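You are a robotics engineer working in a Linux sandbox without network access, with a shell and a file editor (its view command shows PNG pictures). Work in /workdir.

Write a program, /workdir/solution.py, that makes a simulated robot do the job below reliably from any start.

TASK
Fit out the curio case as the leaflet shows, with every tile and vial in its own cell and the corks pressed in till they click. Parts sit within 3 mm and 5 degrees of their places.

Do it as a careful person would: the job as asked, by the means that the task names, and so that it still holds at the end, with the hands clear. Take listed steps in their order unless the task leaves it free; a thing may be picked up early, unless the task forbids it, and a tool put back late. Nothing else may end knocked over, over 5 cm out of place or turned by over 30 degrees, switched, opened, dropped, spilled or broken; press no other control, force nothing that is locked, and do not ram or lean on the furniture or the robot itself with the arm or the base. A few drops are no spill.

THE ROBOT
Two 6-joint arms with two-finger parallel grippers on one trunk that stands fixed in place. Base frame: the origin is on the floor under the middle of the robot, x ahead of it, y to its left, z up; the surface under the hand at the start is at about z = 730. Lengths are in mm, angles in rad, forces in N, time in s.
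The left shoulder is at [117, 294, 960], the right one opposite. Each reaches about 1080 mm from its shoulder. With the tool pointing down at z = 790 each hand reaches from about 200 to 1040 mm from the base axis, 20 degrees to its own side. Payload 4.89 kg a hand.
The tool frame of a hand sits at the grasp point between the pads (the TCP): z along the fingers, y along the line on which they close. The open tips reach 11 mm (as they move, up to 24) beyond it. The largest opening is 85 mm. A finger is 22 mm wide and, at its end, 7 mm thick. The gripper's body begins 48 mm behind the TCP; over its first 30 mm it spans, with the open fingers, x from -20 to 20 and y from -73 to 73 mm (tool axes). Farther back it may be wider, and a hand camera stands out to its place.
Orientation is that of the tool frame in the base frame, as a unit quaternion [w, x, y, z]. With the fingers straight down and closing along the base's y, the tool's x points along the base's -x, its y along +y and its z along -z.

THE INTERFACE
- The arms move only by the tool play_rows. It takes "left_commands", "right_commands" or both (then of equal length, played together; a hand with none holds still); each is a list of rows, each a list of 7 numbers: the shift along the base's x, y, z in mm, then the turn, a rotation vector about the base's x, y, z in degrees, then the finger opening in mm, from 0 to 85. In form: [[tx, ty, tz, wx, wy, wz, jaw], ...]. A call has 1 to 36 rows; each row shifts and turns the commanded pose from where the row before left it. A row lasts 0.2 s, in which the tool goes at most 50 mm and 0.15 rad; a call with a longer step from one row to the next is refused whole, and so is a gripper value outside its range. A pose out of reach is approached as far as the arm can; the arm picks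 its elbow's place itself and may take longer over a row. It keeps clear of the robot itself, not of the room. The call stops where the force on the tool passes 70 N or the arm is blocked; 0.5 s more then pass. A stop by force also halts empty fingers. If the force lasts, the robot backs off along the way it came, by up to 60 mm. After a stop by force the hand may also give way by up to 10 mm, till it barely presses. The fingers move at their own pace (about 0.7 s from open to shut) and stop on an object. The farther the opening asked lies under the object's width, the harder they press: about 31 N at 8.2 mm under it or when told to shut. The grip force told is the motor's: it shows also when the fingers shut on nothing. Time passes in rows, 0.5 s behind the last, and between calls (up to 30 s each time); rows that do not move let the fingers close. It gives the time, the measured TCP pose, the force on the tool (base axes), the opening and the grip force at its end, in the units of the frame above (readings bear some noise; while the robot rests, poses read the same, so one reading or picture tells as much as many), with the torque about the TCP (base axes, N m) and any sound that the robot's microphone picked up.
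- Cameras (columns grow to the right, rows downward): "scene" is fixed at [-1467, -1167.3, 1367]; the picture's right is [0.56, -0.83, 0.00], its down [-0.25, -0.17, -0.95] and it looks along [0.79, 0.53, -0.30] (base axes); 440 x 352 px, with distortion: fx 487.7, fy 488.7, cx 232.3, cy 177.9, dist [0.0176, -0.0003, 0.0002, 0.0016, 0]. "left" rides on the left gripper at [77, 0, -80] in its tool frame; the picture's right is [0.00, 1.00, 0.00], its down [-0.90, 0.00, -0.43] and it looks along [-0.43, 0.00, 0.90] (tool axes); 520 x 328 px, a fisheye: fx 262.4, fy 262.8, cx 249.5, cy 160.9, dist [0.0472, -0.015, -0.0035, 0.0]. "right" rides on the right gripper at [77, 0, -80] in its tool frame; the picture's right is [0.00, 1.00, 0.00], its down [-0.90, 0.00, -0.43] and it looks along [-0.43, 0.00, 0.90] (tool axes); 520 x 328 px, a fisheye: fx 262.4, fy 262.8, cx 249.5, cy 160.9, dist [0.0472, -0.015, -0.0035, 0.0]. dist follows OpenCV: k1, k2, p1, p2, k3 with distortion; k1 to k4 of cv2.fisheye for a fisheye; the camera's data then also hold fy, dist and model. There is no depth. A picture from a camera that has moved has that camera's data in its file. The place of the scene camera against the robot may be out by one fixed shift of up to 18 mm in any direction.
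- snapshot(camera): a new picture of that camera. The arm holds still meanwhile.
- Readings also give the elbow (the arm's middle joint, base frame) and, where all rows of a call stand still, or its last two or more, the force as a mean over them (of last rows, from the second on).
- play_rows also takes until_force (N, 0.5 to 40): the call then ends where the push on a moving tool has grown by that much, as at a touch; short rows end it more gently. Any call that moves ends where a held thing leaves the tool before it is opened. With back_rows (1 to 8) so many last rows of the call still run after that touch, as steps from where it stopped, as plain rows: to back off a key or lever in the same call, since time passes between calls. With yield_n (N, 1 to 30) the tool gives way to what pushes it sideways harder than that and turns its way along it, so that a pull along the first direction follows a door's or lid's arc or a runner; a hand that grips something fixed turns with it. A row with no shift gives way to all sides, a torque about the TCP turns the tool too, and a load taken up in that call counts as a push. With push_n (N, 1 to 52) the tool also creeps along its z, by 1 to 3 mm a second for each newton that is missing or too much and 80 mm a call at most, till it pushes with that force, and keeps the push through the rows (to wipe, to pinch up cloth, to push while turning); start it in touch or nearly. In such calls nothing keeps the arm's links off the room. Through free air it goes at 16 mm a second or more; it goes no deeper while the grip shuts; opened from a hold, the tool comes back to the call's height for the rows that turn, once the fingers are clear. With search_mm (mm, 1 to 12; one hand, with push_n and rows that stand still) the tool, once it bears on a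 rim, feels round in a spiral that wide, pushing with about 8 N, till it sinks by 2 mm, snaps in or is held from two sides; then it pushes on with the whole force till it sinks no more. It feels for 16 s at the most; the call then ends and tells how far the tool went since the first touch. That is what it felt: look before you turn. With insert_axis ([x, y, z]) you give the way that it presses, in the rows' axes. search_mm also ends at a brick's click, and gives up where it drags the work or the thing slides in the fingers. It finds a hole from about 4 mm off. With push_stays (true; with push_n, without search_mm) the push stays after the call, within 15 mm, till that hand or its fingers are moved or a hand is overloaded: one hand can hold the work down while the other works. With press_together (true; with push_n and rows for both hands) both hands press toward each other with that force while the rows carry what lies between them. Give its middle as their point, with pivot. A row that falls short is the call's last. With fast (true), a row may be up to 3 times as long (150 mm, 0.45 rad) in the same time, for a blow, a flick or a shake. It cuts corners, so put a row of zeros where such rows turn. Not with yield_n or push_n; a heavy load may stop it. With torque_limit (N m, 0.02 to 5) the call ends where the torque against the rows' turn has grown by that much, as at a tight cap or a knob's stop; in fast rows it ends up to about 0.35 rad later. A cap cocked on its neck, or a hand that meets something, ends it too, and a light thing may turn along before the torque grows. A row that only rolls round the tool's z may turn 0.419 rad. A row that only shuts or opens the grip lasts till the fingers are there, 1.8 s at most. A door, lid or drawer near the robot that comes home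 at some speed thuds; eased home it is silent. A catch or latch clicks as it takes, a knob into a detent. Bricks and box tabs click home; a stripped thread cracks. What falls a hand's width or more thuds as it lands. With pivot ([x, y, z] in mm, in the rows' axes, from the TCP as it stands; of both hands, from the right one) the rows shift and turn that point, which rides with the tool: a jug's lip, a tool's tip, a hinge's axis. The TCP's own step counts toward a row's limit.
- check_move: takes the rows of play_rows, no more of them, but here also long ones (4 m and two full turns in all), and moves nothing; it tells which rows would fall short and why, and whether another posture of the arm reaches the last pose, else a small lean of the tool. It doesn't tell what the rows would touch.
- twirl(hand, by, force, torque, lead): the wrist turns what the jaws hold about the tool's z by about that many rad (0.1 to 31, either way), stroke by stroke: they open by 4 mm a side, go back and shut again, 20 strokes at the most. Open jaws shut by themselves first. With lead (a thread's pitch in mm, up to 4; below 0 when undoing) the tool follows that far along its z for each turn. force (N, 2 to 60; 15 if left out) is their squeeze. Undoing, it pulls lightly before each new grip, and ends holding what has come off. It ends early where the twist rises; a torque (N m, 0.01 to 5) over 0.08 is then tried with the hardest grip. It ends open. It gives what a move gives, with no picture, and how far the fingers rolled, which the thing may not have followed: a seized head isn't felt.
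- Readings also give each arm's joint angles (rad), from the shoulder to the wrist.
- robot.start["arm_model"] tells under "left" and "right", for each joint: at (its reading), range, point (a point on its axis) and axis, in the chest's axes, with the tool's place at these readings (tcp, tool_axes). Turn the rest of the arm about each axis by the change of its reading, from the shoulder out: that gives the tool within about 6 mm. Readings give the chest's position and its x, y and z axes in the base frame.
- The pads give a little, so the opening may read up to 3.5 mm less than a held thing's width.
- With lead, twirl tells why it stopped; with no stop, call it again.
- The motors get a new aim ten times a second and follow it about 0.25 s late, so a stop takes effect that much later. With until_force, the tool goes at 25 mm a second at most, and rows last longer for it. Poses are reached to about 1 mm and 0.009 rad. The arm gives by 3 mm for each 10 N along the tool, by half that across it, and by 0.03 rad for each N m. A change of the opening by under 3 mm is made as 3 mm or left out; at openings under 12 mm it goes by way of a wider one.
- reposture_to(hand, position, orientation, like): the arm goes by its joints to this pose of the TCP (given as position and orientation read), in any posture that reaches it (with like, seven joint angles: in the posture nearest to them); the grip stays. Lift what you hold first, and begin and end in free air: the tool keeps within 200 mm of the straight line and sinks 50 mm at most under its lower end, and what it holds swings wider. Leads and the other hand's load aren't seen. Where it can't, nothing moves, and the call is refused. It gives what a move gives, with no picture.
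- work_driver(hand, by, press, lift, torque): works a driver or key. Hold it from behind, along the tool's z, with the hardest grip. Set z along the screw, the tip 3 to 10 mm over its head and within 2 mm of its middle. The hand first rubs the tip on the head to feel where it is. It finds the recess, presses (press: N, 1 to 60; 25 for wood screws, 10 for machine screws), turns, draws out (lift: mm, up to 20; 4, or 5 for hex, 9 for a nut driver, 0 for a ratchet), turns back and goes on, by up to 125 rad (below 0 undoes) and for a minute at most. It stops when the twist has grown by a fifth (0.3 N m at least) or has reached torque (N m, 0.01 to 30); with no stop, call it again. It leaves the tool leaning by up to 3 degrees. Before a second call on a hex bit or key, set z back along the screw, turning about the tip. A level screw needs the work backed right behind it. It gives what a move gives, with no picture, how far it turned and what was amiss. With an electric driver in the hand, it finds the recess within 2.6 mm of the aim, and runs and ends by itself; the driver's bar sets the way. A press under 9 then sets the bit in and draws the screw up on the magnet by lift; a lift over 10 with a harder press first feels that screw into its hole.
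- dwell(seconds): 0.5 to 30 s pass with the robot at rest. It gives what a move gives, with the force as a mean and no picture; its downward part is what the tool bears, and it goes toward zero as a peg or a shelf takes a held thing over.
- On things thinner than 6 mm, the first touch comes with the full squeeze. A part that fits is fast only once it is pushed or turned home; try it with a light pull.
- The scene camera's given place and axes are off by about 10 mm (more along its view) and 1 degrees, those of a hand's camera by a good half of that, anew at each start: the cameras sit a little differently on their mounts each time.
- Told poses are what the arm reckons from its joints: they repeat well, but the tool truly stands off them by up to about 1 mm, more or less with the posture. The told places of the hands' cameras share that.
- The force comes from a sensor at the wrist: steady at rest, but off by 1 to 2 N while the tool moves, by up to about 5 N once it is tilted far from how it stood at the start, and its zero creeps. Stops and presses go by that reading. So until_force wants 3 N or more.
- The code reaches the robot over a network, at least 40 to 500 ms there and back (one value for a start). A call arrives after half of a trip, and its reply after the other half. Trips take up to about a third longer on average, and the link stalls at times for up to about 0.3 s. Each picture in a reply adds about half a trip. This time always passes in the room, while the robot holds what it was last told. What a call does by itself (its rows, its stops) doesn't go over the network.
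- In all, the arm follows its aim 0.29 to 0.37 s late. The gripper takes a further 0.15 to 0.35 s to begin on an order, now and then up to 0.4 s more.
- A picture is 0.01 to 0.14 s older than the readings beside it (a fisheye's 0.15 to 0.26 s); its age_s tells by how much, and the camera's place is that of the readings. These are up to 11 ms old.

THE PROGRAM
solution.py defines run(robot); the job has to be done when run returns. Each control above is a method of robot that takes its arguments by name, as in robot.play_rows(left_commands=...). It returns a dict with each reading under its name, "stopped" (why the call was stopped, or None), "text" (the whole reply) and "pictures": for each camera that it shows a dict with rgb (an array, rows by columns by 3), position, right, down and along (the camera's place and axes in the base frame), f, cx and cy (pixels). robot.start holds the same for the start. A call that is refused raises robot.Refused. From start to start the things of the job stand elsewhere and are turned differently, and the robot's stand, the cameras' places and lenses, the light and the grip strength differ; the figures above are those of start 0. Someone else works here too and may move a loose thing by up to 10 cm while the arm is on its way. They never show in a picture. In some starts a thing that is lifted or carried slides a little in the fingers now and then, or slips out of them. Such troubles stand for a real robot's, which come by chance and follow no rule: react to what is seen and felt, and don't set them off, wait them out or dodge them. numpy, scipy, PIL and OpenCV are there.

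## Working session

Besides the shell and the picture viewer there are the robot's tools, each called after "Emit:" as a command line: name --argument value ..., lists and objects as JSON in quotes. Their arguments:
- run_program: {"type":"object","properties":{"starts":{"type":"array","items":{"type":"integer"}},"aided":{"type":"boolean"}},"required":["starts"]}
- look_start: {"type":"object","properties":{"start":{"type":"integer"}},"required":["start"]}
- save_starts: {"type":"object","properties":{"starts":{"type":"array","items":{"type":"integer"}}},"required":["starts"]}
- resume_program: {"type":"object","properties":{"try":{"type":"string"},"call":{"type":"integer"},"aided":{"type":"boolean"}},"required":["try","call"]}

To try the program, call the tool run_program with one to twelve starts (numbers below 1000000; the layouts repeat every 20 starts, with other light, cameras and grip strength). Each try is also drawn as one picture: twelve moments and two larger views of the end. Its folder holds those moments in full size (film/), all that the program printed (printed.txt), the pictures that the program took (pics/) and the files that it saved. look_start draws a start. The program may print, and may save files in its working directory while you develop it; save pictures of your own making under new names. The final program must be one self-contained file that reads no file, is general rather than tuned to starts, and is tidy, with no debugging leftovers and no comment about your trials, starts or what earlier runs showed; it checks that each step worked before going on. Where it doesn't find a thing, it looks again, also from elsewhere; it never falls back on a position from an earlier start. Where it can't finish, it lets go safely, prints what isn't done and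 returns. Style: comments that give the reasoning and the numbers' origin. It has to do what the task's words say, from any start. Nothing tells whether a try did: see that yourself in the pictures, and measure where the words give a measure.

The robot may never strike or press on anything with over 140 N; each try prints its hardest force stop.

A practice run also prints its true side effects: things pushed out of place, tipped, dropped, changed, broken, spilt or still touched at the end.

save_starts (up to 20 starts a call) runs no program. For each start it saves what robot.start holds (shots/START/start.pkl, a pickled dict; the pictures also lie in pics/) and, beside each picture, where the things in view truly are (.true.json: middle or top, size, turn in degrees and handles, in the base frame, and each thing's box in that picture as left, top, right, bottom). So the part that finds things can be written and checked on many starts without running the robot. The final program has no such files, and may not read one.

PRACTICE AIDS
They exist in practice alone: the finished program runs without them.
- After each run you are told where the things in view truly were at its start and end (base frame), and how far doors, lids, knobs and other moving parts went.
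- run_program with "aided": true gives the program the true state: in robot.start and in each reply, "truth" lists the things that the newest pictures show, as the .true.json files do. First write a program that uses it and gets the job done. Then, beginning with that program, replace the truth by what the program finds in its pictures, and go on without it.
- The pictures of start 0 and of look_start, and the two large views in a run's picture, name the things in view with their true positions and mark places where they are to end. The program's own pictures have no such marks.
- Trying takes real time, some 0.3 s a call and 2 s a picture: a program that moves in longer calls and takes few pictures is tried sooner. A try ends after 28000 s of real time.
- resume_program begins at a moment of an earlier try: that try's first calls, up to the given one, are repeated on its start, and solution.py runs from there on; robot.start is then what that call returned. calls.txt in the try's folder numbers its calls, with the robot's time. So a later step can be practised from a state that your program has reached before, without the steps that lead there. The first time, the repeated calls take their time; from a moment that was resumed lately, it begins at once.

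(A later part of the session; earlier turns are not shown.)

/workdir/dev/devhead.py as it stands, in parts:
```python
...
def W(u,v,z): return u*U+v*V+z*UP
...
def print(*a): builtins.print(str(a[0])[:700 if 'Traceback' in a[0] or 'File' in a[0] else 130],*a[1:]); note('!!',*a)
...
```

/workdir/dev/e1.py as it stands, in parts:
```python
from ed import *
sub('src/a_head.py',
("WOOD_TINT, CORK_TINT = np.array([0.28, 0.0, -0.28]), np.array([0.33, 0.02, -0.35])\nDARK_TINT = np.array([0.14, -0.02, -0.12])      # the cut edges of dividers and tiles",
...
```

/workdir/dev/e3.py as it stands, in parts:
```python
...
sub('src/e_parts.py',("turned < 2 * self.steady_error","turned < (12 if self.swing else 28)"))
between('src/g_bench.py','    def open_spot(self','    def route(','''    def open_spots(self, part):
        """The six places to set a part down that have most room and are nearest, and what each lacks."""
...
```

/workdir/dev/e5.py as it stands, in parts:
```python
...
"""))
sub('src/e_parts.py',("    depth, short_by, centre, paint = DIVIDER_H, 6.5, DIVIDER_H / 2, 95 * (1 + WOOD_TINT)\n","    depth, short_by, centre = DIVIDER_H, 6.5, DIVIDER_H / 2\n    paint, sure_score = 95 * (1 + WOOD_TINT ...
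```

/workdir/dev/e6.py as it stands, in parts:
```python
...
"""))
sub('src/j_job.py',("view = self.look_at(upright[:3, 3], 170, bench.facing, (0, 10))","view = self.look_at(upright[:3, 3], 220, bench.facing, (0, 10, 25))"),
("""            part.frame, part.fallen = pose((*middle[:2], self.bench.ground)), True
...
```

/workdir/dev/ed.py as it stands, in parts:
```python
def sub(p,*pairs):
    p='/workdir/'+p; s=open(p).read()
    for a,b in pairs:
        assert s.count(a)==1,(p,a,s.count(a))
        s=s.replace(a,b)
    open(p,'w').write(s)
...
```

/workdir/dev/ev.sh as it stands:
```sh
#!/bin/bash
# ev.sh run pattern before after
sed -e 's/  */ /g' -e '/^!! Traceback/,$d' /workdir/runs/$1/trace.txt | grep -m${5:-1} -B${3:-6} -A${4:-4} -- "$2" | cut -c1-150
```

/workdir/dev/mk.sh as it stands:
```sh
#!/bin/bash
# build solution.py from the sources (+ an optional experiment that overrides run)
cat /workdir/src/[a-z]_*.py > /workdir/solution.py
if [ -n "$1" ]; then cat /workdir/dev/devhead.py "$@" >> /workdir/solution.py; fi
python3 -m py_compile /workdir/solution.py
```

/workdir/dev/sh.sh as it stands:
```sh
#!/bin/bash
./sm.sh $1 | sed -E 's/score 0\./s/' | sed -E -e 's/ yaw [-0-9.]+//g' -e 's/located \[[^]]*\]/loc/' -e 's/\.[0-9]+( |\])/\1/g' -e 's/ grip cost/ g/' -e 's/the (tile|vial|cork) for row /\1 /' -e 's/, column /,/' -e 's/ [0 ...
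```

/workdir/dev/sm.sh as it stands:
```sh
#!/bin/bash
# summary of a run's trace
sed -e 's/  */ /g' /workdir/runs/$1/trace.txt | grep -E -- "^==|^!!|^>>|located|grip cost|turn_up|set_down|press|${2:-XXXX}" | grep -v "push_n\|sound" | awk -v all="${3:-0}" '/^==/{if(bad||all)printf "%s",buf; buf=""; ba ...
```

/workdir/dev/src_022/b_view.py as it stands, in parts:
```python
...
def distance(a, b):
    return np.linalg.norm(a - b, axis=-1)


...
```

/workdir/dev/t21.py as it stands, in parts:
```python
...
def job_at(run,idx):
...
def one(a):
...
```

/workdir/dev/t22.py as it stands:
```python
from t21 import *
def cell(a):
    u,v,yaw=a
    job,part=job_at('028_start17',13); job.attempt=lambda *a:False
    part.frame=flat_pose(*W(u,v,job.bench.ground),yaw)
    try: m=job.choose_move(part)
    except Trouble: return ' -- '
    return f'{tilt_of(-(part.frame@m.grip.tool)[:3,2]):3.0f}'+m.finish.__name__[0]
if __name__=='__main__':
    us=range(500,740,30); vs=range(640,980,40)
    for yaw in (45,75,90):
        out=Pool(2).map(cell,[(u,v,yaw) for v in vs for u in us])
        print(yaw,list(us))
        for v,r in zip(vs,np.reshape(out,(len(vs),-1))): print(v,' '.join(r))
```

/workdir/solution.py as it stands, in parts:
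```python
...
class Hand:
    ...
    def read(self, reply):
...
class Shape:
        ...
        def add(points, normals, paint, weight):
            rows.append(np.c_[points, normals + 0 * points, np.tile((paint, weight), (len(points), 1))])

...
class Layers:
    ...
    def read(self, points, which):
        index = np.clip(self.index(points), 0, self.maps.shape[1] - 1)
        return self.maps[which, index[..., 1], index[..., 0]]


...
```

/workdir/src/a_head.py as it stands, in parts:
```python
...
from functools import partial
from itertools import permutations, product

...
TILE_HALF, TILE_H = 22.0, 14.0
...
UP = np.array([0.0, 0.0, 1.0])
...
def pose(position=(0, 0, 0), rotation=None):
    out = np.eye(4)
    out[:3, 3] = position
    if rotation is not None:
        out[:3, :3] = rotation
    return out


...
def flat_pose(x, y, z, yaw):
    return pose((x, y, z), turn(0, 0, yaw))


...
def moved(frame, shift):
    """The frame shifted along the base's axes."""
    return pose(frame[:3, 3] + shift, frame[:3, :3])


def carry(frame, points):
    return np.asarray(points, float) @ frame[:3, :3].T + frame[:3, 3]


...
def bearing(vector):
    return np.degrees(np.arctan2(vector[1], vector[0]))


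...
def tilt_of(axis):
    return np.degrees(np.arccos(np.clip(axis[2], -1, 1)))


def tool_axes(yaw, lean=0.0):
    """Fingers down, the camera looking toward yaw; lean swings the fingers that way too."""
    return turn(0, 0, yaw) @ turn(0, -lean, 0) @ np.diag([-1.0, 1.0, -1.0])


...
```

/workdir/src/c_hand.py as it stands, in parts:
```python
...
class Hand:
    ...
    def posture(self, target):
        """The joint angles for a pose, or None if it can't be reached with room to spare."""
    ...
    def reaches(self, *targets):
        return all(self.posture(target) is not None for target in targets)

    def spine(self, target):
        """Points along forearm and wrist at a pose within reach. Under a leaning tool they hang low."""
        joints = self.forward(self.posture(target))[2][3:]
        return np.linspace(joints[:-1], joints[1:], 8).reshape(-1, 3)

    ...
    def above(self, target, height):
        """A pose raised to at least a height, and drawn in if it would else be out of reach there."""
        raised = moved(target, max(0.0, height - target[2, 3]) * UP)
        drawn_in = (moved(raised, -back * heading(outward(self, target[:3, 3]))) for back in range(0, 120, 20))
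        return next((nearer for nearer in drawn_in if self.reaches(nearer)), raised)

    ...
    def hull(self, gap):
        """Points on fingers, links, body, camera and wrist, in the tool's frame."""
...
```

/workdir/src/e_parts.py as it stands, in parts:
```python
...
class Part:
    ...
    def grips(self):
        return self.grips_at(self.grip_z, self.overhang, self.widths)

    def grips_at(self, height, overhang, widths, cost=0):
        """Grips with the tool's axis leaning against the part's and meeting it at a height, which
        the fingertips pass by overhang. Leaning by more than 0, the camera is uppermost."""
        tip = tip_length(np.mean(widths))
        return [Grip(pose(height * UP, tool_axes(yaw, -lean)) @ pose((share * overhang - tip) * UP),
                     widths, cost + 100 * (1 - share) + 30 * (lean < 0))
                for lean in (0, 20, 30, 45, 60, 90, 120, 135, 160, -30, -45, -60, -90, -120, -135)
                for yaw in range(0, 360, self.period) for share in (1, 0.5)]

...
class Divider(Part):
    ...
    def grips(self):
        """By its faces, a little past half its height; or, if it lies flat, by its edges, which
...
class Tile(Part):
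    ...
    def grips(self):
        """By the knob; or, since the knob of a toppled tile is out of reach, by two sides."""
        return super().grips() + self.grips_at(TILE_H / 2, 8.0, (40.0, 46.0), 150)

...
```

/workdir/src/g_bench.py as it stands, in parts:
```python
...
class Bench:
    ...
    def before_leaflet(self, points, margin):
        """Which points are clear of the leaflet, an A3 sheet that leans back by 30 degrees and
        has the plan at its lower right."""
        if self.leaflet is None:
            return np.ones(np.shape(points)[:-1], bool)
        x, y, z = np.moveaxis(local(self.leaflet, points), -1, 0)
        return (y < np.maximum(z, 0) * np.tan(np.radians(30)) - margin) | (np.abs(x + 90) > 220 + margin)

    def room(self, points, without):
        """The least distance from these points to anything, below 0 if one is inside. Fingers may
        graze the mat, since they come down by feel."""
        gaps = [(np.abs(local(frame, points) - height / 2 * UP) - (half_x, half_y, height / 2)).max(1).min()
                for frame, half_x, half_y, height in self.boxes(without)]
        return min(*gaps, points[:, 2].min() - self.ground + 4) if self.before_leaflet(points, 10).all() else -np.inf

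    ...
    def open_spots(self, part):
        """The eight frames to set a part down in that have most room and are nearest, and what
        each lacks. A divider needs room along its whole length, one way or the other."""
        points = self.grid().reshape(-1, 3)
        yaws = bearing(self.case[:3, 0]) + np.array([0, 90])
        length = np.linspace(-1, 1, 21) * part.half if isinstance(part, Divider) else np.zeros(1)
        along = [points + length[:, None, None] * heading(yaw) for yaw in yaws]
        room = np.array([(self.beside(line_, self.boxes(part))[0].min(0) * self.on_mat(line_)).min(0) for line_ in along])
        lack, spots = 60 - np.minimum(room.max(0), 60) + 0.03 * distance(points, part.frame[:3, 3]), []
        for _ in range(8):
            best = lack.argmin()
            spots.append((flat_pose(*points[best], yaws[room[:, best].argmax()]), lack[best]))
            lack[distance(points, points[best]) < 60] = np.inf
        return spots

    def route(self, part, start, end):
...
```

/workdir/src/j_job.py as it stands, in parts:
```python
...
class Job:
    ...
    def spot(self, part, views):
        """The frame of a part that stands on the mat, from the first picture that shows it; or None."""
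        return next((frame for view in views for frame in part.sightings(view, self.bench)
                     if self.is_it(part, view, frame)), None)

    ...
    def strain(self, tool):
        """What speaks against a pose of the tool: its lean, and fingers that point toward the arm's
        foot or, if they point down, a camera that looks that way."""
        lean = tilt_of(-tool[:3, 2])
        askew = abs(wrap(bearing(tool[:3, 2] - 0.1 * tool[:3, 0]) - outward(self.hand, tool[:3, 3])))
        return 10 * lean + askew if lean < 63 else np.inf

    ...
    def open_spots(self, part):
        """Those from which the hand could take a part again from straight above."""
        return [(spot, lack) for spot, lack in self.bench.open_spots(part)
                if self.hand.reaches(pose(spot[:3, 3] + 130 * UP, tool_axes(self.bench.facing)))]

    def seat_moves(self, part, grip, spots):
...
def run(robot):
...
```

```bash
cd /workdir/dev; cat > t23.py <<'E'
from t21 import *
job,part=job_at('028_start17',13); bench=job.bench; hand=job.hand
for u,v,yaw in ((620,840,45),(650,800,45),(560,920,45),(650,880,45),(625,875,48),(620,920,45),(650,840,75)):
    part.frame=flat_pose(*W(u,v,job.bench.ground),yaw); print(u,v,yaw)
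    for g in part.grips():
        T=part.frame@g.tool
        if g.cost in(0,30) and np.isfinite(job.strain(T)):
            way=[T@pose(-b*UP) for b in (0,25,50,75)]
            r=[hand.reaches(x) for x in (T,way[-1],moved(T,75*UP))]
            if r[0]: print(f'   lean {tilt_of(-T[:3,2]):.0f} cam {bearing(-T[:3,0]):.0f} cost {g.cost:.0f}',r,f'hull {min(bench.room(carry(s,hand.hull(45)),part) for s in way):.0f} spine {bench.room(hand.spine(T),part):.0f}', 'leaf',bench.before_leaflet(hand.spine(T),10).all(), hand.posture(T)[3].round(2))
E
python3 t23.py
```

```text
620 840 45
   lean 30 cam -135 cost 0 [True, True, True] hull 24 spine 133 leaf True 0.46
   lean 45 cam -135 cost 0 [True, True, True] hull 23 spine 98 leaf True 0.72
   lean 60 cam -135 cost 0 [True, True, True] hull 22 spine 33 leaf True 0.76
   lean 30 cam 45 cost 30 [True, True, True] hull 24 spine 133 leaf True 0.46
   lean 45 cam 45 cost 30 [True, True, True] hull 21 spine 98 leaf True 0.72
   lean 60 cam 45 cost 30 [True, True, True] hull -11 spine 33 leaf True 0.76
650 800 45
   lean 30 cam -135 cost 0 [True, True, True] hull 24 spine 143 leaf True 0.4
   lean 45 cam -135 cost 0 [True, True, True] hull 23 spine 98 leaf True 0.69
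   lean 60 cam -135 cost 0 [True, True, True] hull 22 spine 31 leaf True 0.74
   lean 30 cam 45 cost 30 [True, True, True] hull 24 spine 143 leaf True 0.4
   lean 45 cam 45 cost 30 [True, True, True] hull 21 spine 98 leaf True 0.69
   lean 60 cam 45 cost 30 [True, True, True] hull -11 spine 31 leaf True 0.74
560 920 45
   lean 30 cam -135 cost 0 [True, True, True] hull 24 spine 117 leaf True 0.47
   lean 45 cam -135 cost 0 [True, True, True] hull 23 spine 95 leaf True 0.71
   lean 60 cam -135 cost 0 [True, True, True] hull 22 spine 38 leaf True 0.76
   lean 30 cam 45 cost 30 [True, True, True] hull 24 spine 117 leaf True 0.47
   lean 45 cam 45 cost 30 [True, True, True] hull 18 spine 95 leaf True 0.71
   lean 60 cam 45 cost 30 [True, True, True] hull -11 spine 38 leaf True 0.76
650 880 45
625 875 48
   lean 45 cam -132 cost 0 [True, True, True] hull 23 spine 99 leaf True 0.48
   lean 60 cam -132 cost 0 [True, True, True] hull 22 spine 37 leaf True 0.54
   lean 45 cam 48 cost 30 [True, True, True] hull 21 spine 99 leaf True 0.48
   lean 60 cam 48 cost 30 [True, True, True] hull -11 spine 37 leaf True 0.54
620 920 45
650 840 75
   lean 45 cam 165 cost 0 [True, True, True] hull 23 spine 97 leaf True 0.4
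   lean 60 cam 165 cost 0 [True, True, True] hull 22 spine 52 leaf True 0.44
   lean 45 cam -15 cost 30 [True, True, True] hull 21 spine 97 leaf True 0.4
   lean 60 cam -15 cost 30 [True, True, True] hull -11 spine 52 leaf True 0.44
```

```bash
cd /workdir/dev; python3 - <<'E'
from ed import *
sub('src/e_parts.py',
("""    def grips_at(self, height, overhang, widths, cost=0):
""","""    def grips_at(self, height, overhang, widths, cost=0, step=30):
"""),
("""                     widths, cost + 100 * (1 - share) + 30 * (lean < 0))
""","""                     widths, cost + 100 * (1 - share) + 30 * (lean < 0) + 40 * bool(yaw % self.period))
"""),
("for yaw in range(0, 360, self.period) for share in (1, 0.5)]","for yaw in range(0, 360, step) for share in (1, 0.5)]"),
("self.grips_at(TILE_H / 2, 8.0, (40.0, 46.0), 150)","self.grips_at(TILE_H / 2, 8.0, (40.0, 46.0), 150, 90)"))
sub('src/g_bench.py',
("""        \"\"\"The eight frames to set a part down in that have most room and are nearest, and what
        each lacks. A divider needs room along its whole length, one way or the other.\"\"\"
""","""        \"\"\"Frames to set a part down in, with what each lacks: the roomiest and nearest first.
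        A divider needs room along its whole length, one way or the other.\"\"\"
"""),
("""        lack, spots = 60 - np.minimum(room.max(0), 60) + 0.03 * distance(points, part.frame[:3, 3]), []
        for _ in range(8):
            best = lack.argmin()
            spots.append((flat_pose(*points[best], yaws[room[:, best].argmax()]), lack[best]))
            lack[distance(points, points[best]) < 60] = np.inf
        return spots
""","""        lack = 60 - np.minimum(room.max(0), 60) + 0.03 * distance(points, part.frame[:3, 3])
        while np.isfinite(lack.min()):
            best = lack.argmin()
            yield flat_pose(*points[best], yaws[room[:, best].argmax()]), lack[best]
            lack[distance(points, points[best]) < 60] = np.inf
"""))
sub('src/j_job.py',
("""        \"\"\"Those from which the hand could take a part again from straight above.\"\"\"
        return [(spot, lack) for spot, lack in self.bench.open_spots(part)
                if self.hand.reaches(pose(spot[:3, 3] + 130 * UP, tool_axes(self.bench.facing)))]
""","""        \"\"\"The best eight from which the hand could take a part again from straight above.\"\"\"
        return list(islice(((spot, lack) for spot, lack in self.bench.open_spots(part)
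                            if self.hand.reaches(pose(spot[:3, 3] + 130 * UP, tool_axes(self.bench.facing)))), 8))
"""))
sub('src/a_head.py',("from itertools import permutations, product","from itertools import islice, permutations, product"))
E
sed -i 's/for yaw in (45,75,90)/for yaw in (45,90)/' t22.py; OMP_NUM_THREADS=1 python3 t22.py; OMP_NUM_THREADS=1 timeout 560 python3 t21.py T 60
```

```text
45 [500, 530, 560, 590, 620, 650, 680, 710]
640   0p   0p   0p   0p  20p  20p  20p  30s
680   0p   0p   0p  20p  20p  20p  30s  45s
720   0p   0p   0p  20p  20p  20p  30s  45s
760   0p   0p  20p  20p  20p  30s  45s  45s
800   0p  20p  20p  20p  30s  30s  45s  -- 
840  20p  20p  20p  30s  30s  45s  45s  -- 
880  20p  20p  30s  30s  45s  45s  --   -- 
920  20p  30s  30s  45s  45s  --   --   -- 
960  30s  30s  45s  45s  --   --   --   -- 
90 [500, 530, 560, 590, 620, 650, 680, 710]
640   0p   0p   0p   0p  20p  20p  30s  30s
680   0p   0p   0p  20p  20p  20p  30s  45s
720   0p   0p   0p  20p  45s  30s  30s  45s
760   0p   0p  20p  45s  30s  30s  30s  45s
800   0p  20p  45s  30s  30s  30s  45s  -- 
840  20p  45s  30s  30s  30s  45s  45s  -- 
880  30s  30s  30s  30s  45s  45s  --   -- 
920  30s  30s  30s  30s  45s  --   --   -- 
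960  30s  30s  30s  45s  --   --   --   -- 
Still running in the background as job /tmp/bash_jobs.1000/d49dd7958fdb (pid 8235).
```

```bash
cd /workdir/dev; sleep 5; cat /tmp/bash_jobs.1000/d49dd7958fdb/stdout | tail -3; kill -- -$(cat /tmp/bash_jobs.1000/d49dd7958fdb/pid) 2>/dev/null; cat > t24.py <<'E'
from t21 import *
import cProfile,pstats
cProfile.run("print(one(('T',3)))",'/tmp/prof'); pstats.Stats('/tmp/prof').sort_stats('cumtime').print_stats(14)
E
OMP_NUM_THREADS=1 timeout 200 python3 t24.py | cut -c1-150 | grep -v "^$"
```

```text
880  30s  30s  30s  30s  45s  45s  --   -- 
920  30s  30s  30s  30s  45s  --   --   -- 
960  30s  30s  30s  45s  --   --   --   -- 
(1, 'T5#3 at [468. 841.] yaw 53: 0>60 r17 t30 set; 1.2s')
Sat Dec 26 07:09:35 2026    /tmp/prof
         886466 function calls (886452 primitive calls) in 1.776 seconds
   Ordered by: cumulative time
   List reduced from 245 to 14 due to restriction <14>
   ncalls  tottime  percall  cumtime  percall filename:lineno(function)
        1    0.000    0.000    1.782    1.782 {built-in method builtins.exec}
        1    0.000    0.000    1.782    1.782 <string>:1(<module>)
        1    0.025    0.025    1.782    1.782 /workdir/dev/t21.py:15(one)
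        1    0.000    0.000    1.617    1.617 <string>:1796(choose_move)
        1    0.068    0.068    1.437    1.437 <string>:1771(list_moves)
       96    0.085    0.001    0.775    0.008 <string>:1746(rest_moves)
    20136    0.107    0.000    0.454    0.000 <string>:1700(strain)
      419    0.009    0.000    0.264    0.001 <string>:593(hull)
     2095    0.004    0.000    0.237    0.000 <string>:595(block)
    21004    0.079    0.000    0.215    0.000 <string>:111(tilt_of)
       29    0.045    0.002    0.197    0.007 <string>:1165(room)
        1    0.000    0.000    0.180    0.180 <string>:1783(first_workable)
        5    0.000    0.000    0.180    0.036 <string>:1707(can_work)
      132    0.000    0.000    0.172    0.001 {built-in method builtins.all}
```

```bash
cd /workdir/dev; cat > t24.py <<'E'
from t21 import *
import signal,traceback
def h(*a): raise TimeoutError(' < '.join(f.name for f in traceback.extract_stack()[::-1][1:7]))
def f(s):
    signal.signal(signal.SIGALRM,h); signal.alarm(25); t=time.time()
    try: r=one(('T',s))
    except TimeoutError as e: r=(99,str(e))
    signal.alarm(0); return s,r,time.time()-t
for s,r,t in Pool(2).imap(f,range(60)):
    if t>6 or r[0]>2: print(s,r,round(t),flush=True)
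E
OMP_NUM_THREADS=1 timeout 500 python3 t24.py | cut -c1-200
```

```text
52 (2, 'T10#52 at [475. 894.] yaw -178: 26>20 r-2 t100 set; 49>45 r5 t15 set; 7.5s') 8
```

```bash
cd /workdir/dev; ./mk.sh x0.py
```

```text
(no output)
```

Emit:
run_program --starts '[22,23,24,25,26,27]'

```text
start 22: the program ran to its end; ended at 1306 s after 529 calls; force stops 0; side effects: none; picture: runs/031_start22/film.png
truly, at the start (base frame, mm): short divider middle [554.0, -521.0, 751.0], turned -135.0 degrees; short divider middle [580.0, -547.0, 751.0], turned -135.0 degrees; short divider middle [606.0, -573.0, 751.0], turned -135.0 degrees; long divider middle [632.0, -599.0, 751.0], turned -135.0 degrees; long divider middle [659.0, -626.0, 751.0], turned -135.0 degrees; cream reel tile middle [940.0, -56.0, 762.0], turned -128.0 degrees; red die tile middle [948.0, -290.0, 758.0], turned -133.0 degrees; black cog tile middle [884.0, -113.0, 758.0], turned -138.0 degrees; blue knob tile middle [1001.0, -116.0, 762.0], turned -130.0 degrees; yellow marble tile middle [827.0, -169.0, 762.0], turned -135.0 degrees; purple thimble tile middle [944.0, -173.0, 760.0], turned -140.0 degrees; green acorn tile middle [1061.0, -176.0, 764.0], turned -132.0 degrees; orange compass tile middle [888.0, -229.0, 757.0], turned -137.0 degrees; teal bead tile middle [1004.0, -233.0, 761.0], turned -129.0 degrees; red pigment vial middle [523.0, -452.0, 767.0], turned -135.0 degrees; blue pigment vial middle [481.0, -495.0, 767.0], turned -135.0 degrees
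truly, at the end (base frame, mm): short divider middle [736.0, -403.0, 755.0], turned 135.0 degrees; short divider middle [806.0, -332.0, 755.0], turned 135.0 degrees; short divider middle [771.0, -367.0, 755.0], turned 135.0 degrees; long divider middle [788.0, -385.0, 755.0], turned -135.0 degrees; long divider middle [753.0, -350.0, 755.0], turned -135.0 degrees; cream reel tile middle [789.0, -420.0, 766.0], turned -135.0 degrees; red die tile middle [753.0, -456.0, 762.0], turned -135.0 degrees; black cog tile middle [823.0, -314.0, 762.0], turned -135.0 degrees; blue knob tile middle [788.0, -350.0, 766.0], turned -135.0 degrees; yellow marble tile middle [753.0, -385.0, 766.0], turned -134.0 degrees; purple thimble tile middle [789.0, -280.0, 764.0], turned -135.0 degrees; green acorn tile middle [753.0, -314.0, 768.0], turned -135.0 degrees; orange compass tile middle [718.0, -351.0, 761.0], turned -135.0 degrees; teal bead tile middle [682.0, -385.0, 765.0], turned -135.0 degrees; red pigment vial middle [860.0, -349.0, 771.0], turned -135.0 degrees; blue pigment vial middle [824.0, -385.0, 771.0], turned -135.0 degrees
The case is fitted out.

start 23: the program ran to its end; ended at 1421 s after 529 calls; force stops 0; side effects: none; picture: runs/031_start23/film.png
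truly, at the start (base frame, mm): short divider middle [554.0, -521.0, 751.0], turned -135.0 degrees; short divider middle [580.0, -547.0, 751.0], turned -135.0 degrees; short divider middle [606.0, -573.0, 751.0], turned -135.0 degrees; long divider middle [632.0, -599.0, 751.0], turned -135.0 degrees; long divider middle [659.0, -626.0, 751.0], turned -135.0 degrees; cream reel tile middle [940.0, -56.0, 762.0], turned -128.0 degrees; red die tile middle [948.0, -290.0, 758.0], turned -133.0 degrees; black cog tile middle [884.0, -113.0, 758.0], turned -138.0 degrees; blue knob tile middle [1001.0, -116.0, 762.0], turned -130.0 degrees; yellow marble tile middle [827.0, -169.0, 762.0], turned -135.0 degrees; purple thimble tile middle [944.0, -173.0, 760.0], turned -140.0 degrees; green acorn tile middle [1061.0, -176.0, 764.0], turned -132.0 degrees; orange compass tile middle [888.0, -229.0, 757.0], turned -137.0 degrees; teal bead tile middle [1004.0, -233.0, 761.0], turned -129.0 degrees; red pigment vial middle [523.0, -452.0, 767.0], turned -135.0 degrees; blue pigment vial middle [481.0, -495.0, 767.0], turned -135.0 degrees
truly, at the end (base frame, mm): short divider middle [736.0, -403.0, 755.0], turned 135.0 degrees; short divider middle [771.0, -367.0, 755.0], turned 135.0 degrees; short divider middle [807.0, -332.0, 755.0], turned 135.0 degrees; long divider middle [753.0, -350.0, 755.0], turned -135.0 degrees; long divider middle [789.0, -385.0, 755.0], turned -135.0 degrees; cream reel tile middle [790.0, -420.0, 766.0], turned -135.0 degrees; red die tile middle [755.0, -456.0, 762.0], turned -135.0 degrees; black cog tile middle [824.0, -314.0, 762.0], turned -135.0 degrees; blue knob tile middle [789.0, -350.0, 766.0], turned -136.0 degrees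; yellow marble tile middle [754.0, -385.0, 766.0], turned -135.0 degrees; purple thimble tile middle [789.0, -279.0, 764.0], turned -135.0 degrees; green acorn tile middle [754.0, -314.0, 768.0], turned -135.0 degrees; orange compass tile middle [717.0, -350.0, 761.0], turned -135.0 degrees; teal bead tile middle [684.0, -385.0, 765.0], turned -135.0 degrees; red pigment vial middle [860.0, -349.0, 771.0], turned -134.0 degrees; blue pigment vial middle [825.0, -385.0, 771.0], turned -135.0 degrees
The case is fitted out.

start 24: the program ran to its end; ended at 1193 s after 539 calls; force stops 0; side effects: none; picture: runs/031_start24/film.png
truly, at the start (base frame, mm): short divider middle [554.0, -521.0, 751.0], turned -135.0 degrees; short divider middle [580.0, -547.0, 751.0], turned -135.0 degrees; short divider middle [606.0, -573.0, 751.0], turned -135.0 degrees; long divider middle [632.0, -599.0, 751.0], turned -135.0 degrees; long divider middle [659.0, -626.0, 751.0], turned -135.0 degrees; cream reel tile middle [940.0, -56.0, 762.0], turned -128.0 degrees; red die tile middle [948.0, -290.0, 758.0], turned -133.0 degrees; black cog tile middle [884.0, -113.0, 758.0], turned -138.0 degrees; blue knob tile middle [1001.0, -116.0, 762.0], turned -130.0 degrees; yellow marble tile middle [827.0, -169.0, 762.0], turned -135.0 degrees; purple thimble tile middle [944.0, -173.0, 760.0], turned -140.0 degrees; green acorn tile middle [1061.0, -176.0, 764.0], turned -132.0 degrees; orange compass tile middle [888.0, -229.0, 757.0], turned -137.0 degrees; teal bead tile middle [1004.0, -233.0, 761.0], turned -129.0 degrees; red pigment vial middle [523.0, -452.0, 767.0], turned -135.0 degrees; blue pigment vial middle [481.0, -495.0, 767.0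], turned -135.0 degrees
truly, at the end (base frame, mm): short divider middle [771.0, -367.0, 755.0], turned 135.0 degrees; short divider middle [806.0, -332.0, 755.0], turned 135.0 degrees; short divider middle [736.0, -403.0, 755.0], turned 135.0 degrees; long divider middle [788.0, -385.0, 755.0], turned -135.0 degrees; long divider middle [753.0, -349.0, 755.0], turned -135.0 degrees; cream reel tile middle [789.0, -420.0, 766.0], turned -134.0 degrees; red die tile middle [753.0, -456.0, 762.0], turned -136.0 degrees; black cog tile middle [824.0, -313.0, 762.0], turned -134.0 degrees; blue knob tile middle [789.0, -349.0, 766.0], turned -136.0 degrees; yellow marble tile middle [753.0, -384.0, 766.0], turned -135.0 degrees; purple thimble tile middle [788.0, -279.0, 764.0], turned -135.0 degrees; green acorn tile middle [753.0, -313.0, 768.0], turned -135.0 degrees; orange compass tile middle [718.0, -349.0, 761.0], turned -135.0 degrees; teal bead tile middle [682.0, -385.0, 765.0], turned -135.0 degrees; red pigment vial middle [859.0, -349.0, 771.0], turned -134.0 degrees; blue pigment vial middle [824.0, -385.0, 771.0], turned -135.0 degrees
the tile for row 2, column 3: it did not look to be where it had been seen
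The case is fitted out.

start 25: the program ran to its end; ended at 1297 s after 539 calls; force stops 0; side effects: none; picture: runs/031_start25/film.png
truly, at the start (base frame, mm): short divider middle [554.0, -521.0, 751.0], turned -135.0 degrees; short divider middle [580.0, -547.0, 751.0], turned -135.0 degrees; short divider middle [606.0, -573.0, 751.0], turned -135.0 degrees; long divider middle [632.0, -599.0, 751.0], turned -135.0 degrees; long divider middle [659.0, -626.0, 751.0], turned -135.0 degrees; cream reel tile middle [940.0, -56.0, 762.0], turned -128.0 degrees; red die tile middle [948.0, -290.0, 758.0], turned -133.0 degrees; black cog tile middle [884.0, -113.0, 758.0], turned -138.0 degrees; blue knob tile middle [1001.0, -116.0, 762.0], turned -130.0 degrees; yellow marble tile middle [827.0, -169.0, 762.0], turned -135.0 degrees; purple thimble tile middle [944.0, -173.0, 760.0], turned -140.0 degrees; green acorn tile middle [1061.0, -176.0, 764.0], turned -132.0 degrees; orange compass tile middle [888.0, -229.0, 757.0], turned -137.0 degrees; teal bead tile middle [1004.0, -233.0, 761.0], turned -129.0 degrees; red pigment vial middle [523.0, -452.0, 767.0], turned -135.0 degrees; blue pigment vial middle [481.0, -495.0, 767.0], turned -135.0 degrees
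truly, at the end (base frame, mm): short divider middle [736.0, -402.0, 755.0], turned 135.0 degrees; short divider middle [807.0, -332.0, 755.0], turned 135.0 degrees; short divider middle [771.0, -367.0, 755.0], turned 135.0 degrees; long divider middle [754.0, -349.0, 755.0], turned -135.0 degrees; long divider middle [789.0, -385.0, 755.0], turned -135.0 degrees; cream reel tile middle [789.0, -421.0, 766.0], turned -135.0 degrees; red die tile middle [754.0, -455.0, 762.0], turned -135.0 degrees; black cog tile middle [824.0, -314.0, 762.0], turned -135.0 degrees; blue knob tile middle [788.0, -350.0, 766.0], turned -135.0 degrees; yellow marble tile middle [754.0, -384.0, 766.0], turned -135.0 degrees; purple thimble tile middle [789.0, -279.0, 764.0], turned -135.0 degrees; green acorn tile middle [754.0, -314.0, 768.0], turned -135.0 degrees; orange compass tile middle [718.0, -349.0, 761.0], turned -135.0 degrees; teal bead tile middle [682.0, -385.0, 765.0], turned -135.0 degrees; red pigment vial middle [860.0, -349.0, 771.0], turned -135.0 degrees; blue pigment vial middle [825.0, -384.0, 771.0], turned -135.0 degrees
the tile for row 3, column 1: it did not look to be where it had been seen
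The case is fitted out.

start 26: the program ran to its end; ended at 1305 s after 538 calls; force stops 0; side effects: none; picture: runs/031_start26/film.png
truly, at the start (base frame, mm): short divider middle [554.0, -521.0, 751.0], turned -135.0 degrees; short divider middle [580.0, -547.0, 751.0], turned -135.0 degrees; short divider middle [606.0, -573.0, 751.0], turned -135.0 degrees; long divider middle [632.0, -599.0, 751.0], turned -135.0 degrees; long divider middle [659.0, -626.0, 751.0], turned -135.0 degrees; cream reel tile middle [940.0, -56.0, 762.0], turned -128.0 degrees; red die tile middle [948.0, -290.0, 758.0], turned -133.0 degrees; black cog tile middle [884.0, -113.0, 758.0], turned -138.0 degrees; blue knob tile middle [1001.0, -116.0, 762.0], turned -130.0 degrees; yellow marble tile middle [827.0, -169.0, 762.0], turned -135.0 degrees; purple thimble tile middle [944.0, -173.0, 760.0], turned -140.0 degrees; green acorn tile middle [1061.0, -176.0, 764.0], turned -132.0 degrees; orange compass tile middle [888.0, -229.0, 757.0], turned -137.0 degrees; teal bead tile middle [1004.0, -233.0, 761.0], turned -129.0 degrees; red pigment vial middle [523.0, -452.0, 767.0], turned -135.0 degrees; blue pigment vial middle [481.0, -495.0, 767.0], turned -135.0 degrees
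truly, at the end (base frame, mm): short divider middle [771.0, -367.0, 755.0], turned 135.0 degrees; short divider middle [806.0, -332.0, 755.0], turned 135.0 degrees; short divider middle [736.0, -403.0, 755.0], turned 135.0 degrees; long divider middle [789.0, -385.0, 755.0], turned -135.0 degrees; long divider middle [753.0, -350.0, 755.0], turned -135.0 degrees; cream reel tile middle [790.0, -421.0, 766.0], turned -135.0 degrees; red die tile middle [754.0, -456.0, 762.0], turned -135.0 degrees; black cog tile middle [824.0, -314.0, 762.0], turned -134.0 degrees; blue knob tile middle [789.0, -349.0, 766.0], turned -135.0 degrees; yellow marble tile middle [753.0, -386.0, 766.0], turned -135.0 degrees; purple thimble tile middle [789.0, -279.0, 764.0], turned -135.0 degrees; green acorn tile middle [754.0, -314.0, 768.0], turned -135.0 degrees; orange compass tile middle [718.0, -350.0, 761.0], turned -135.0 degrees; teal bead tile middle [684.0, -385.0, 765.0], turned -135.0 degrees; red pigment vial middle [860.0, -349.0, 771.0], turned -135.0 degrees; blue pigment vial middle [825.0, -385.0, 771.0], turned -135.0 degrees
the tile for row 1, column 4: it did not look to be where it had been seen
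The case is fitted out.

start 27: the program ran to its end; ended at 1864 s after 802 calls; force stops 0; side effects: none; picture: runs/031_start27/film.png
truly, at the start (base frame, mm): short divider middle [554.0, -521.0, 751.0], turned -135.0 degrees; short divider middle [580.0, -547.0, 751.0], turned -135.0 degrees; short divider middle [606.0, -573.0, 751.0], turned -135.0 degrees; long divider middle [632.0, -599.0, 751.0], turned -135.0 degrees; long divider middle [659.0, -626.0, 751.0], turned -135.0 degrees; cream reel tile middle [940.0, -56.0, 762.0], turned -128.0 degrees; red die tile middle [948.0, -290.0, 758.0], turned -133.0 degrees; black cog tile middle [884.0, -113.0, 758.0], turned -138.0 degrees; blue knob tile middle [1001.0, -116.0, 762.0], turned -130.0 degrees; yellow marble tile middle [827.0, -169.0, 762.0], turned -135.0 degrees; purple thimble tile middle [944.0, -173.0, 760.0], turned -140.0 degrees; orange compass tile middle [888.0, -229.0, 757.0], turned -137.0 degrees; teal bead tile middle [1004.0, -233.0, 761.0], turned -129.0 degrees; red pigment vial middle [523.0, -452.0, 767.0], turned -135.0 degrees; blue pigment vial middle [481.0, -495.0, 767.0], turned -135.0 degrees; yellow pigment vial middle [566.0, -410.0, 767.0], turned -135.0 degrees
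truly, at the end (base frame, mm): short divider middle [736.0, -402.0, 755.0], turned 135.0 degrees; short divider middle [771.0, -367.0, 755.0], turned 135.0 degrees; short divider middle [806.0, -332.0, 755.0], turned 135.0 degrees; long divider middle [789.0, -385.0, 755.0], turned -135.0 degrees; long divider middle [753.0, -349.0, 755.0], turned -135.0 degrees; cream reel tile middle [788.0, -420.0, 766.0], turned -135.0 degrees; red die tile middle [754.0, -454.0, 762.0], turned -135.0 degrees; black cog tile middle [823.0, -314.0, 762.0], turned -135.0 degrees; blue knob tile middle [788.0, -349.0, 766.0], turned -135.0 degrees; yellow marble tile middle [754.0, -384.0, 766.0], turned -135.0 degrees; purple thimble tile middle [789.0, -279.0, 764.0], turned -136.0 degrees; green acorn tile middle [753.0, -314.0, 768.0], turned -136.0 degrees; orange compass tile middle [718.0, -349.0, 761.0], turned -135.0 degrees; teal bead tile middle [683.0, -384.0, 765.0], turned -135.0 degrees; red pigment vial middle [860.0, -349.0, 771.0], turned -135.0 degrees; blue pigment vial middle [825.0, -384.0, 771.0], turned -137.0 degrees
a long divider: it slipped out of the fingers
a long divider: a part that was in the way has been set aside
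the tile for row 1, column 3: it slipped out of the fingers
the tile for row 3, column 2: it slipped out of the fingers
the tile for row 3, column 1: it did not go into its cell
the vial for row 1, column 2: it slipped out of the fingers
The case is fitted out.
```

```bash
cd /workdir/dev; ./sh.sh 031_start27 | cut -c1-300; ./ev.sh 031_start27 "did not go into its cell" 24 0 | grep -v "^ look" | cut -c1-100
```

```text
== a long divider| g 0 w6+12 lean 0>0 cam 45>45 put [286 828 750] tilt 0|!! a long divider: it slipped out of the fingers
== a long divider| loc tilt 106 mid [ 25 884 747] s91| g 50 w6+12 lean 0>0 cam 45>-45 set ASIDE a long divider [147 814 740] tilt 0|!! a long divider: a part that was in the way has been set aside
== a long divider| loc tilt 107 mid [ 24 884 746] s92| g 50 w22+12 lean 17>25 cam 45>139 tur [423 812 910] tilt 65| 303 l turn_up uvz[422 711 915 ] gap 29 F[-0 -1 -0] until=6 | 306 l turn_up uvz[422 711 915 ] gap 4 F[-0 -1 0] | 329 l turn_up uvz[423 711 915 ] gap 30 F[-0 -1 -0] 
== tile 1,3| g 0 w33+12 lean 20>20 cam -125>-135 put [261 853 744] tilt 0|!! tile 1,3: it slipped out of the fingers
== tile 1,3| loc tilt 6 mid [451 853 754] s69| g 0 w33+12 lean 0>0 cam 38>45 put [261 853 744] tilt 0
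== tile 3,2| g 0 w33+12 lean 0>0 cam 45>45 put [310 753 744] tilt 0|!! tile 3,2: it slipped out of the fingers
== tile 3,2| loc tilt 1 mid [566 707 751] s64| g 0 w33+12 lean 0>0 cam 45>45 put [310 753 744] tilt 0
== tile 3,1| g 0 w33+12 lean 20>20 cam -140>-135 put [360 753 744] tilt 0|!! tile 3,1: it did not go into its cell
== tile 3,1| loc tilt 2 mid [563 728 751] s76| g 0 w33+12 lean 20>20 cam -135>-135 put [360 753 744] tilt 0
== vial 1,2| g 0 w26+12 lean 0>0 cam -15>-15 put [311 853 744] tilt 0|!! vial 1,2: it slipped out of the fingers
== vial 1,2| loc tilt 3 mid [140 868 761. ] s59| g 0 w26+12 lean 0>0 cam -15>-15 put [311 853 744] tilt 0
== cork 1,1| g 0 w20+12 lean 0>0 cam 15>15 put [361 853 788] tilt 0|!! The case is fitted out.|
 1328.5 r grasp uvz[540.87 787.08 785.4 ] gap 45.6 F[ 0.3 1. -1.7] until=5 
 1331.4 r grasp uvz[541.08 787.43 785.8 ] gap 19.6 F[-0.1 1.1 -1.2] 
 1342.3 r seat_tile uvz[356.24 753.35 832. ] gap 19.6 F[-0.1 0.7 -1.6] 
 1345.0 r seat_tile uvz[356.1 753.63 808.5 ] gap 19.6 F[-0.6 0.5 -0.9] until=4 HIT 
 1346.5 r seat_tile uvz[356.31 753.42 814.5 ] gap 19.6 F[ 0.2 0.7 -2.1] 
 1347.9 r seat_tile uvz[357.37 752.79 814.3 ] gap 19.6 F[-0.1 0.9 -2. ] 
 1349.4 r seat_tile uvz[357.8 752.93 809. ] gap 19.6 F[ 0.6 1.1 -1.7] until=4 HIT 
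 1350.9 r seat_tile uvz[357.16 752.15 813.8 ] gap 19.6 F[ 0.3 0.4 -1.8] 
 1352.3 r seat_tile uvz[355.25 754.62 813.7 ] gap 19.6 F[-0.1 0.4 -1.8] 
 1353.9 r seat_tile uvz[354.68 754.34 806. ] gap 19.6 F[-0.4 0.1 -1.4] until=4 HIT 
 1355.4 r seat_tile uvz[355.39 755.19 814.4 ] gap 19.6 F[-0.1 0.4 -1.9] 
 1356.8 r seat_tile uvz[357.23 755.05 814.3 ] gap 19.6 F[ 0.1 0.6 -1.9] 
 1358.3 r seat_tile uvz[357.58 754.55 811.1 ] gap 19.6 F[ 0.2 -0.1 -1.9] until=4 HIT 
 1359.7 r seat_tile uvz[357.16 755.54 815.7 ] gap 19.6 F[ 0.2 0.6 -1.8] 
 1361.1 r seat_tile uvz[354.9 752.72 815.4 ] gap 19.6 F[ 0.5 0.9 -1.8] 
 1363.0 r seat_tile uvz[355.04 753.14 804.9 ] gap 19.6 F[ 0.3 0.7 -2.2] until=4 HIT 
 1364.4 r seat_tile uvz[354.76 752.57 814.1 ] gap 19.6 F[-0.1 0.8 -1.5] 
 1365.8 r seat_tile uvz[357.37 753.35 813.9 ] gap 19.6 F[-0.1 0.9 -1.6] 
 1367.7 r seat_tile uvz[357.37 753.63 804.5 ] gap 19.6 F[-0.6 0.7 -1.1] until=4 HIT 
 1369.1 r seat_tile uvz[358.36 753.92 813.6 ] gap 19.6 F[ 0.1 0.7 -1.4] 
 1370.5 r seat_tile uvz[354.9 753.71 814.7 ] gap 19.6 F[-0. 0.7 -1.6] 
 1372.4 r seat_tile uvz[355.25 753.78 802.5 ] gap 19.6 F[ 0.2 0.6 -1. ] until=4 HIT 
 1374.1 r seat_tile uvz[352.85 753.63 797.4 ] gap 19.6 F[-2.5 0.2 0. ] until=8 HIT 
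!! the tile for row 3, column 1: it did not go into its cell
```

View /workdir/runs/031_start27/film.png

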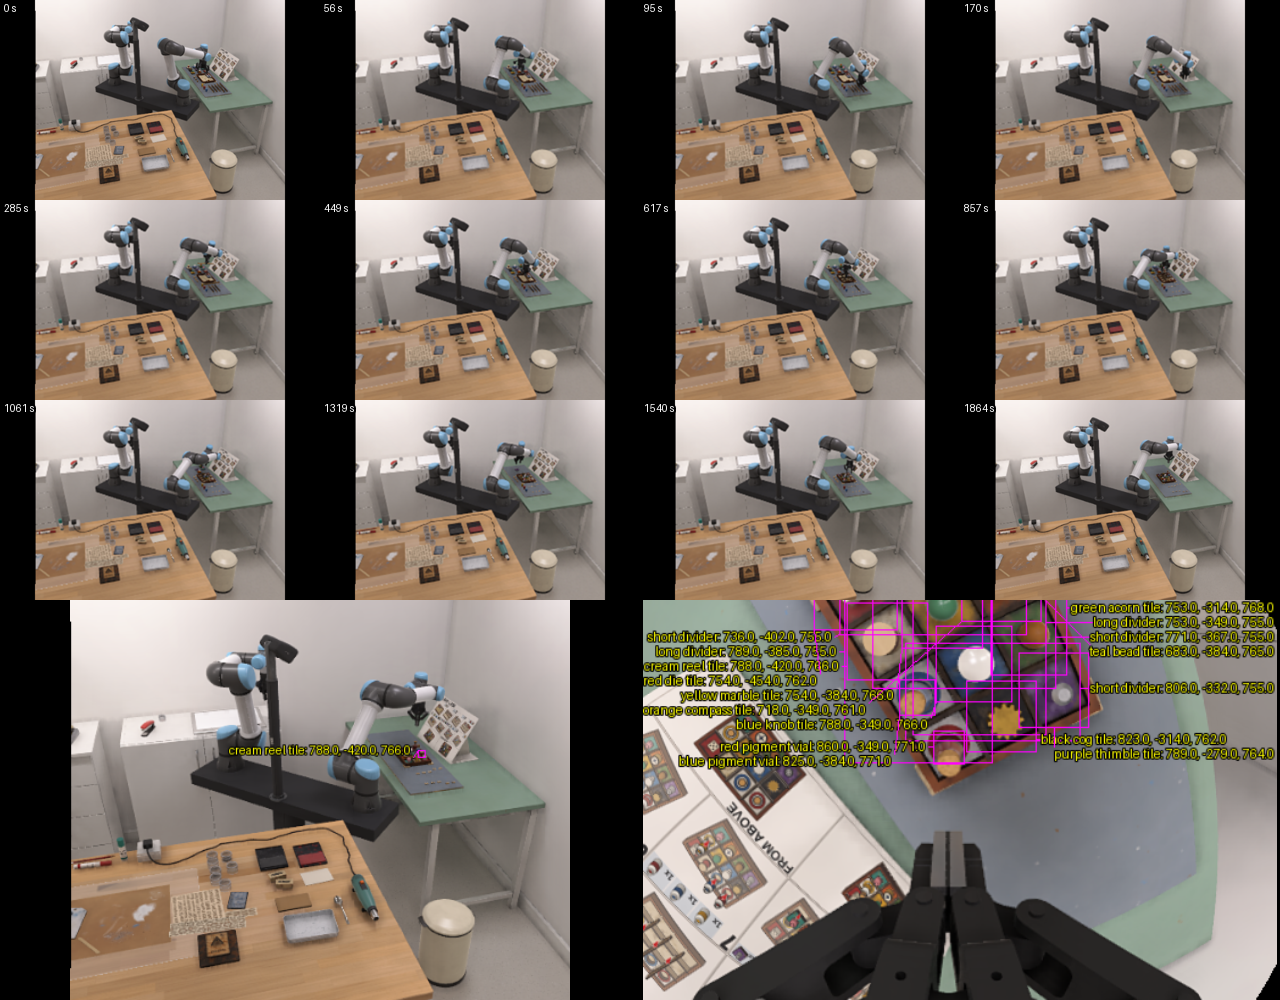

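```bash
cd /workdir/dev; ./mk.sh; awk 'length>110{print FILENAME":"FNR": "length}' ../src/*.py | sed 's|../src/||' | tr '\n' ' '; echo; awk 'length>120' ../src/*.py | cut -c1-140; python3 -m pyflakes ../solution.py 2>&1 | head; python3 - <<'E'
import ast,re,collections
s=open('/workdir/solution.py').read(); t=ast.parse(s)
words=collections.Counter(re.findall(r'[A-Za-z_]\w*',s))
names=set()
for n in ast.walk(t):
    if isinstance(n,(ast.FunctionDef,ast.ClassDef)): names.add(n.name)
    if isinstance(n,ast.Name) and isinstance(n.ctx,ast.Store): names.add(n.id)
    if isinstance(n,ast.Attribute) and isinstance(n.ctx,ast.Store): names.add(n.attr)
    if isinstance(n,ast.alias): names.add(n.asname or n.name)
    if isinstance(n,ast.arg): names.add(n.arg)
print([n for n in names if words[n]<2])
# attributes stored but never loaded
st={n.attr for n in ast.walk(t) if isinstance(n,ast.Attribute) and isinstance(n.ctx,ast.Store)}
ld={n.attr for n in ast.walk(t) if isinstance(n,ast.Attribute) and isinstance(n.ctx,ast.Load)}
print(st-ld)
for f in ast.walk(t):
    if isinstance(f,ast.FunctionDef):
        S={n.id for n in ast.walk(f) if isinstance(n,ast.Name) and isinstance(n.ctx,ast.Store)}|{a.arg for a in f.args.args}
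        L={n.id for n in ast.walk(f) if isinstance(n,ast.Name) and isinstance(n.ctx,ast.Load)}
        u=S-L-{'_','self'}
        if u: print(f.name,u)
E
```

```text
c_hand.py:114: 112 c_hand.py:122: 116 c_hand.py:132: 111 c_hand.py:184: 111 e_parts.py:62: 112 e_parts.py:107: 111 e_parts.py:245: 126 f_leaflet.py:56: 112 g_bench.py:22: 111 g_bench.py:37: 117 g_bench.py:58: 112 g_bench.py:80: 122 h_lost.py:46: 118 h_lost.py:70: 117 h_lost.py:72: 111 h_lost.py:75: 119 h_lost.py:81: 112 h_lost.py:101: 111 h_lost.py:153: 116 i_seat.py:56: 118 i_seat.py:60: 121 i_seat.py:76: 119 j_job.py:26: 115 j_job.py:35: 112 j_job.py:36: 112 j_job.py:37: 125 j_job.py:38: 113 j_job.py:39: 123 j_job.py:68: 112 j_job.py:75: 111 j_job.py:76: 111 j_job.py:106: 115 j_job.py:154: 112 j_job.py:172: 119 j_job.py:179: 126 j_job.py:206: 114 j_job.py:253: 117 j_job.py:255: 116 j_job.py:264: 117 j_job.py:278: 116 j_job.py:354: 116 j_job.py:422: 113 j_job.py:425: 113 
    prisms = [(circle(CORK_R, count=16), depth, CORK_H, (OWN, OWN, OWN)), (circle(6.2, count=12), 0, depth, (OWN, OWN, None))]
        room = np.array([(self.beside(line_, self.boxes(part))[0].min(0) * self.on_mat(line_)).min(0) for line_ in along])
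               + [ends_at(along, -4, z, 0, y) for y, z in zip(sweep(24, 3.0), np.linspace(0.5, -4, 24))], until_force=25)
            + [Tile(f"the tile for {cell_name(cell)}", pose((*cell, FLOOR_Z))) for cell in CELLS if cell not in self.sockets]
            + [Cork(f"the cork for {cell_name(cell)}", pose((*cell, FLOOR_Z + VIAL_H - Cork.depth))) for cell, _ in vials])
        if tilt_of(part.frame[:3, 2]) < (4 if isinstance(part, Divider) else 13) and abs(part.frame[2, 3] - bench.ground) < 4:
python3.13: No module named pyflakes
['moment', 'run']
{'outline', 'force', 'moment'}
```

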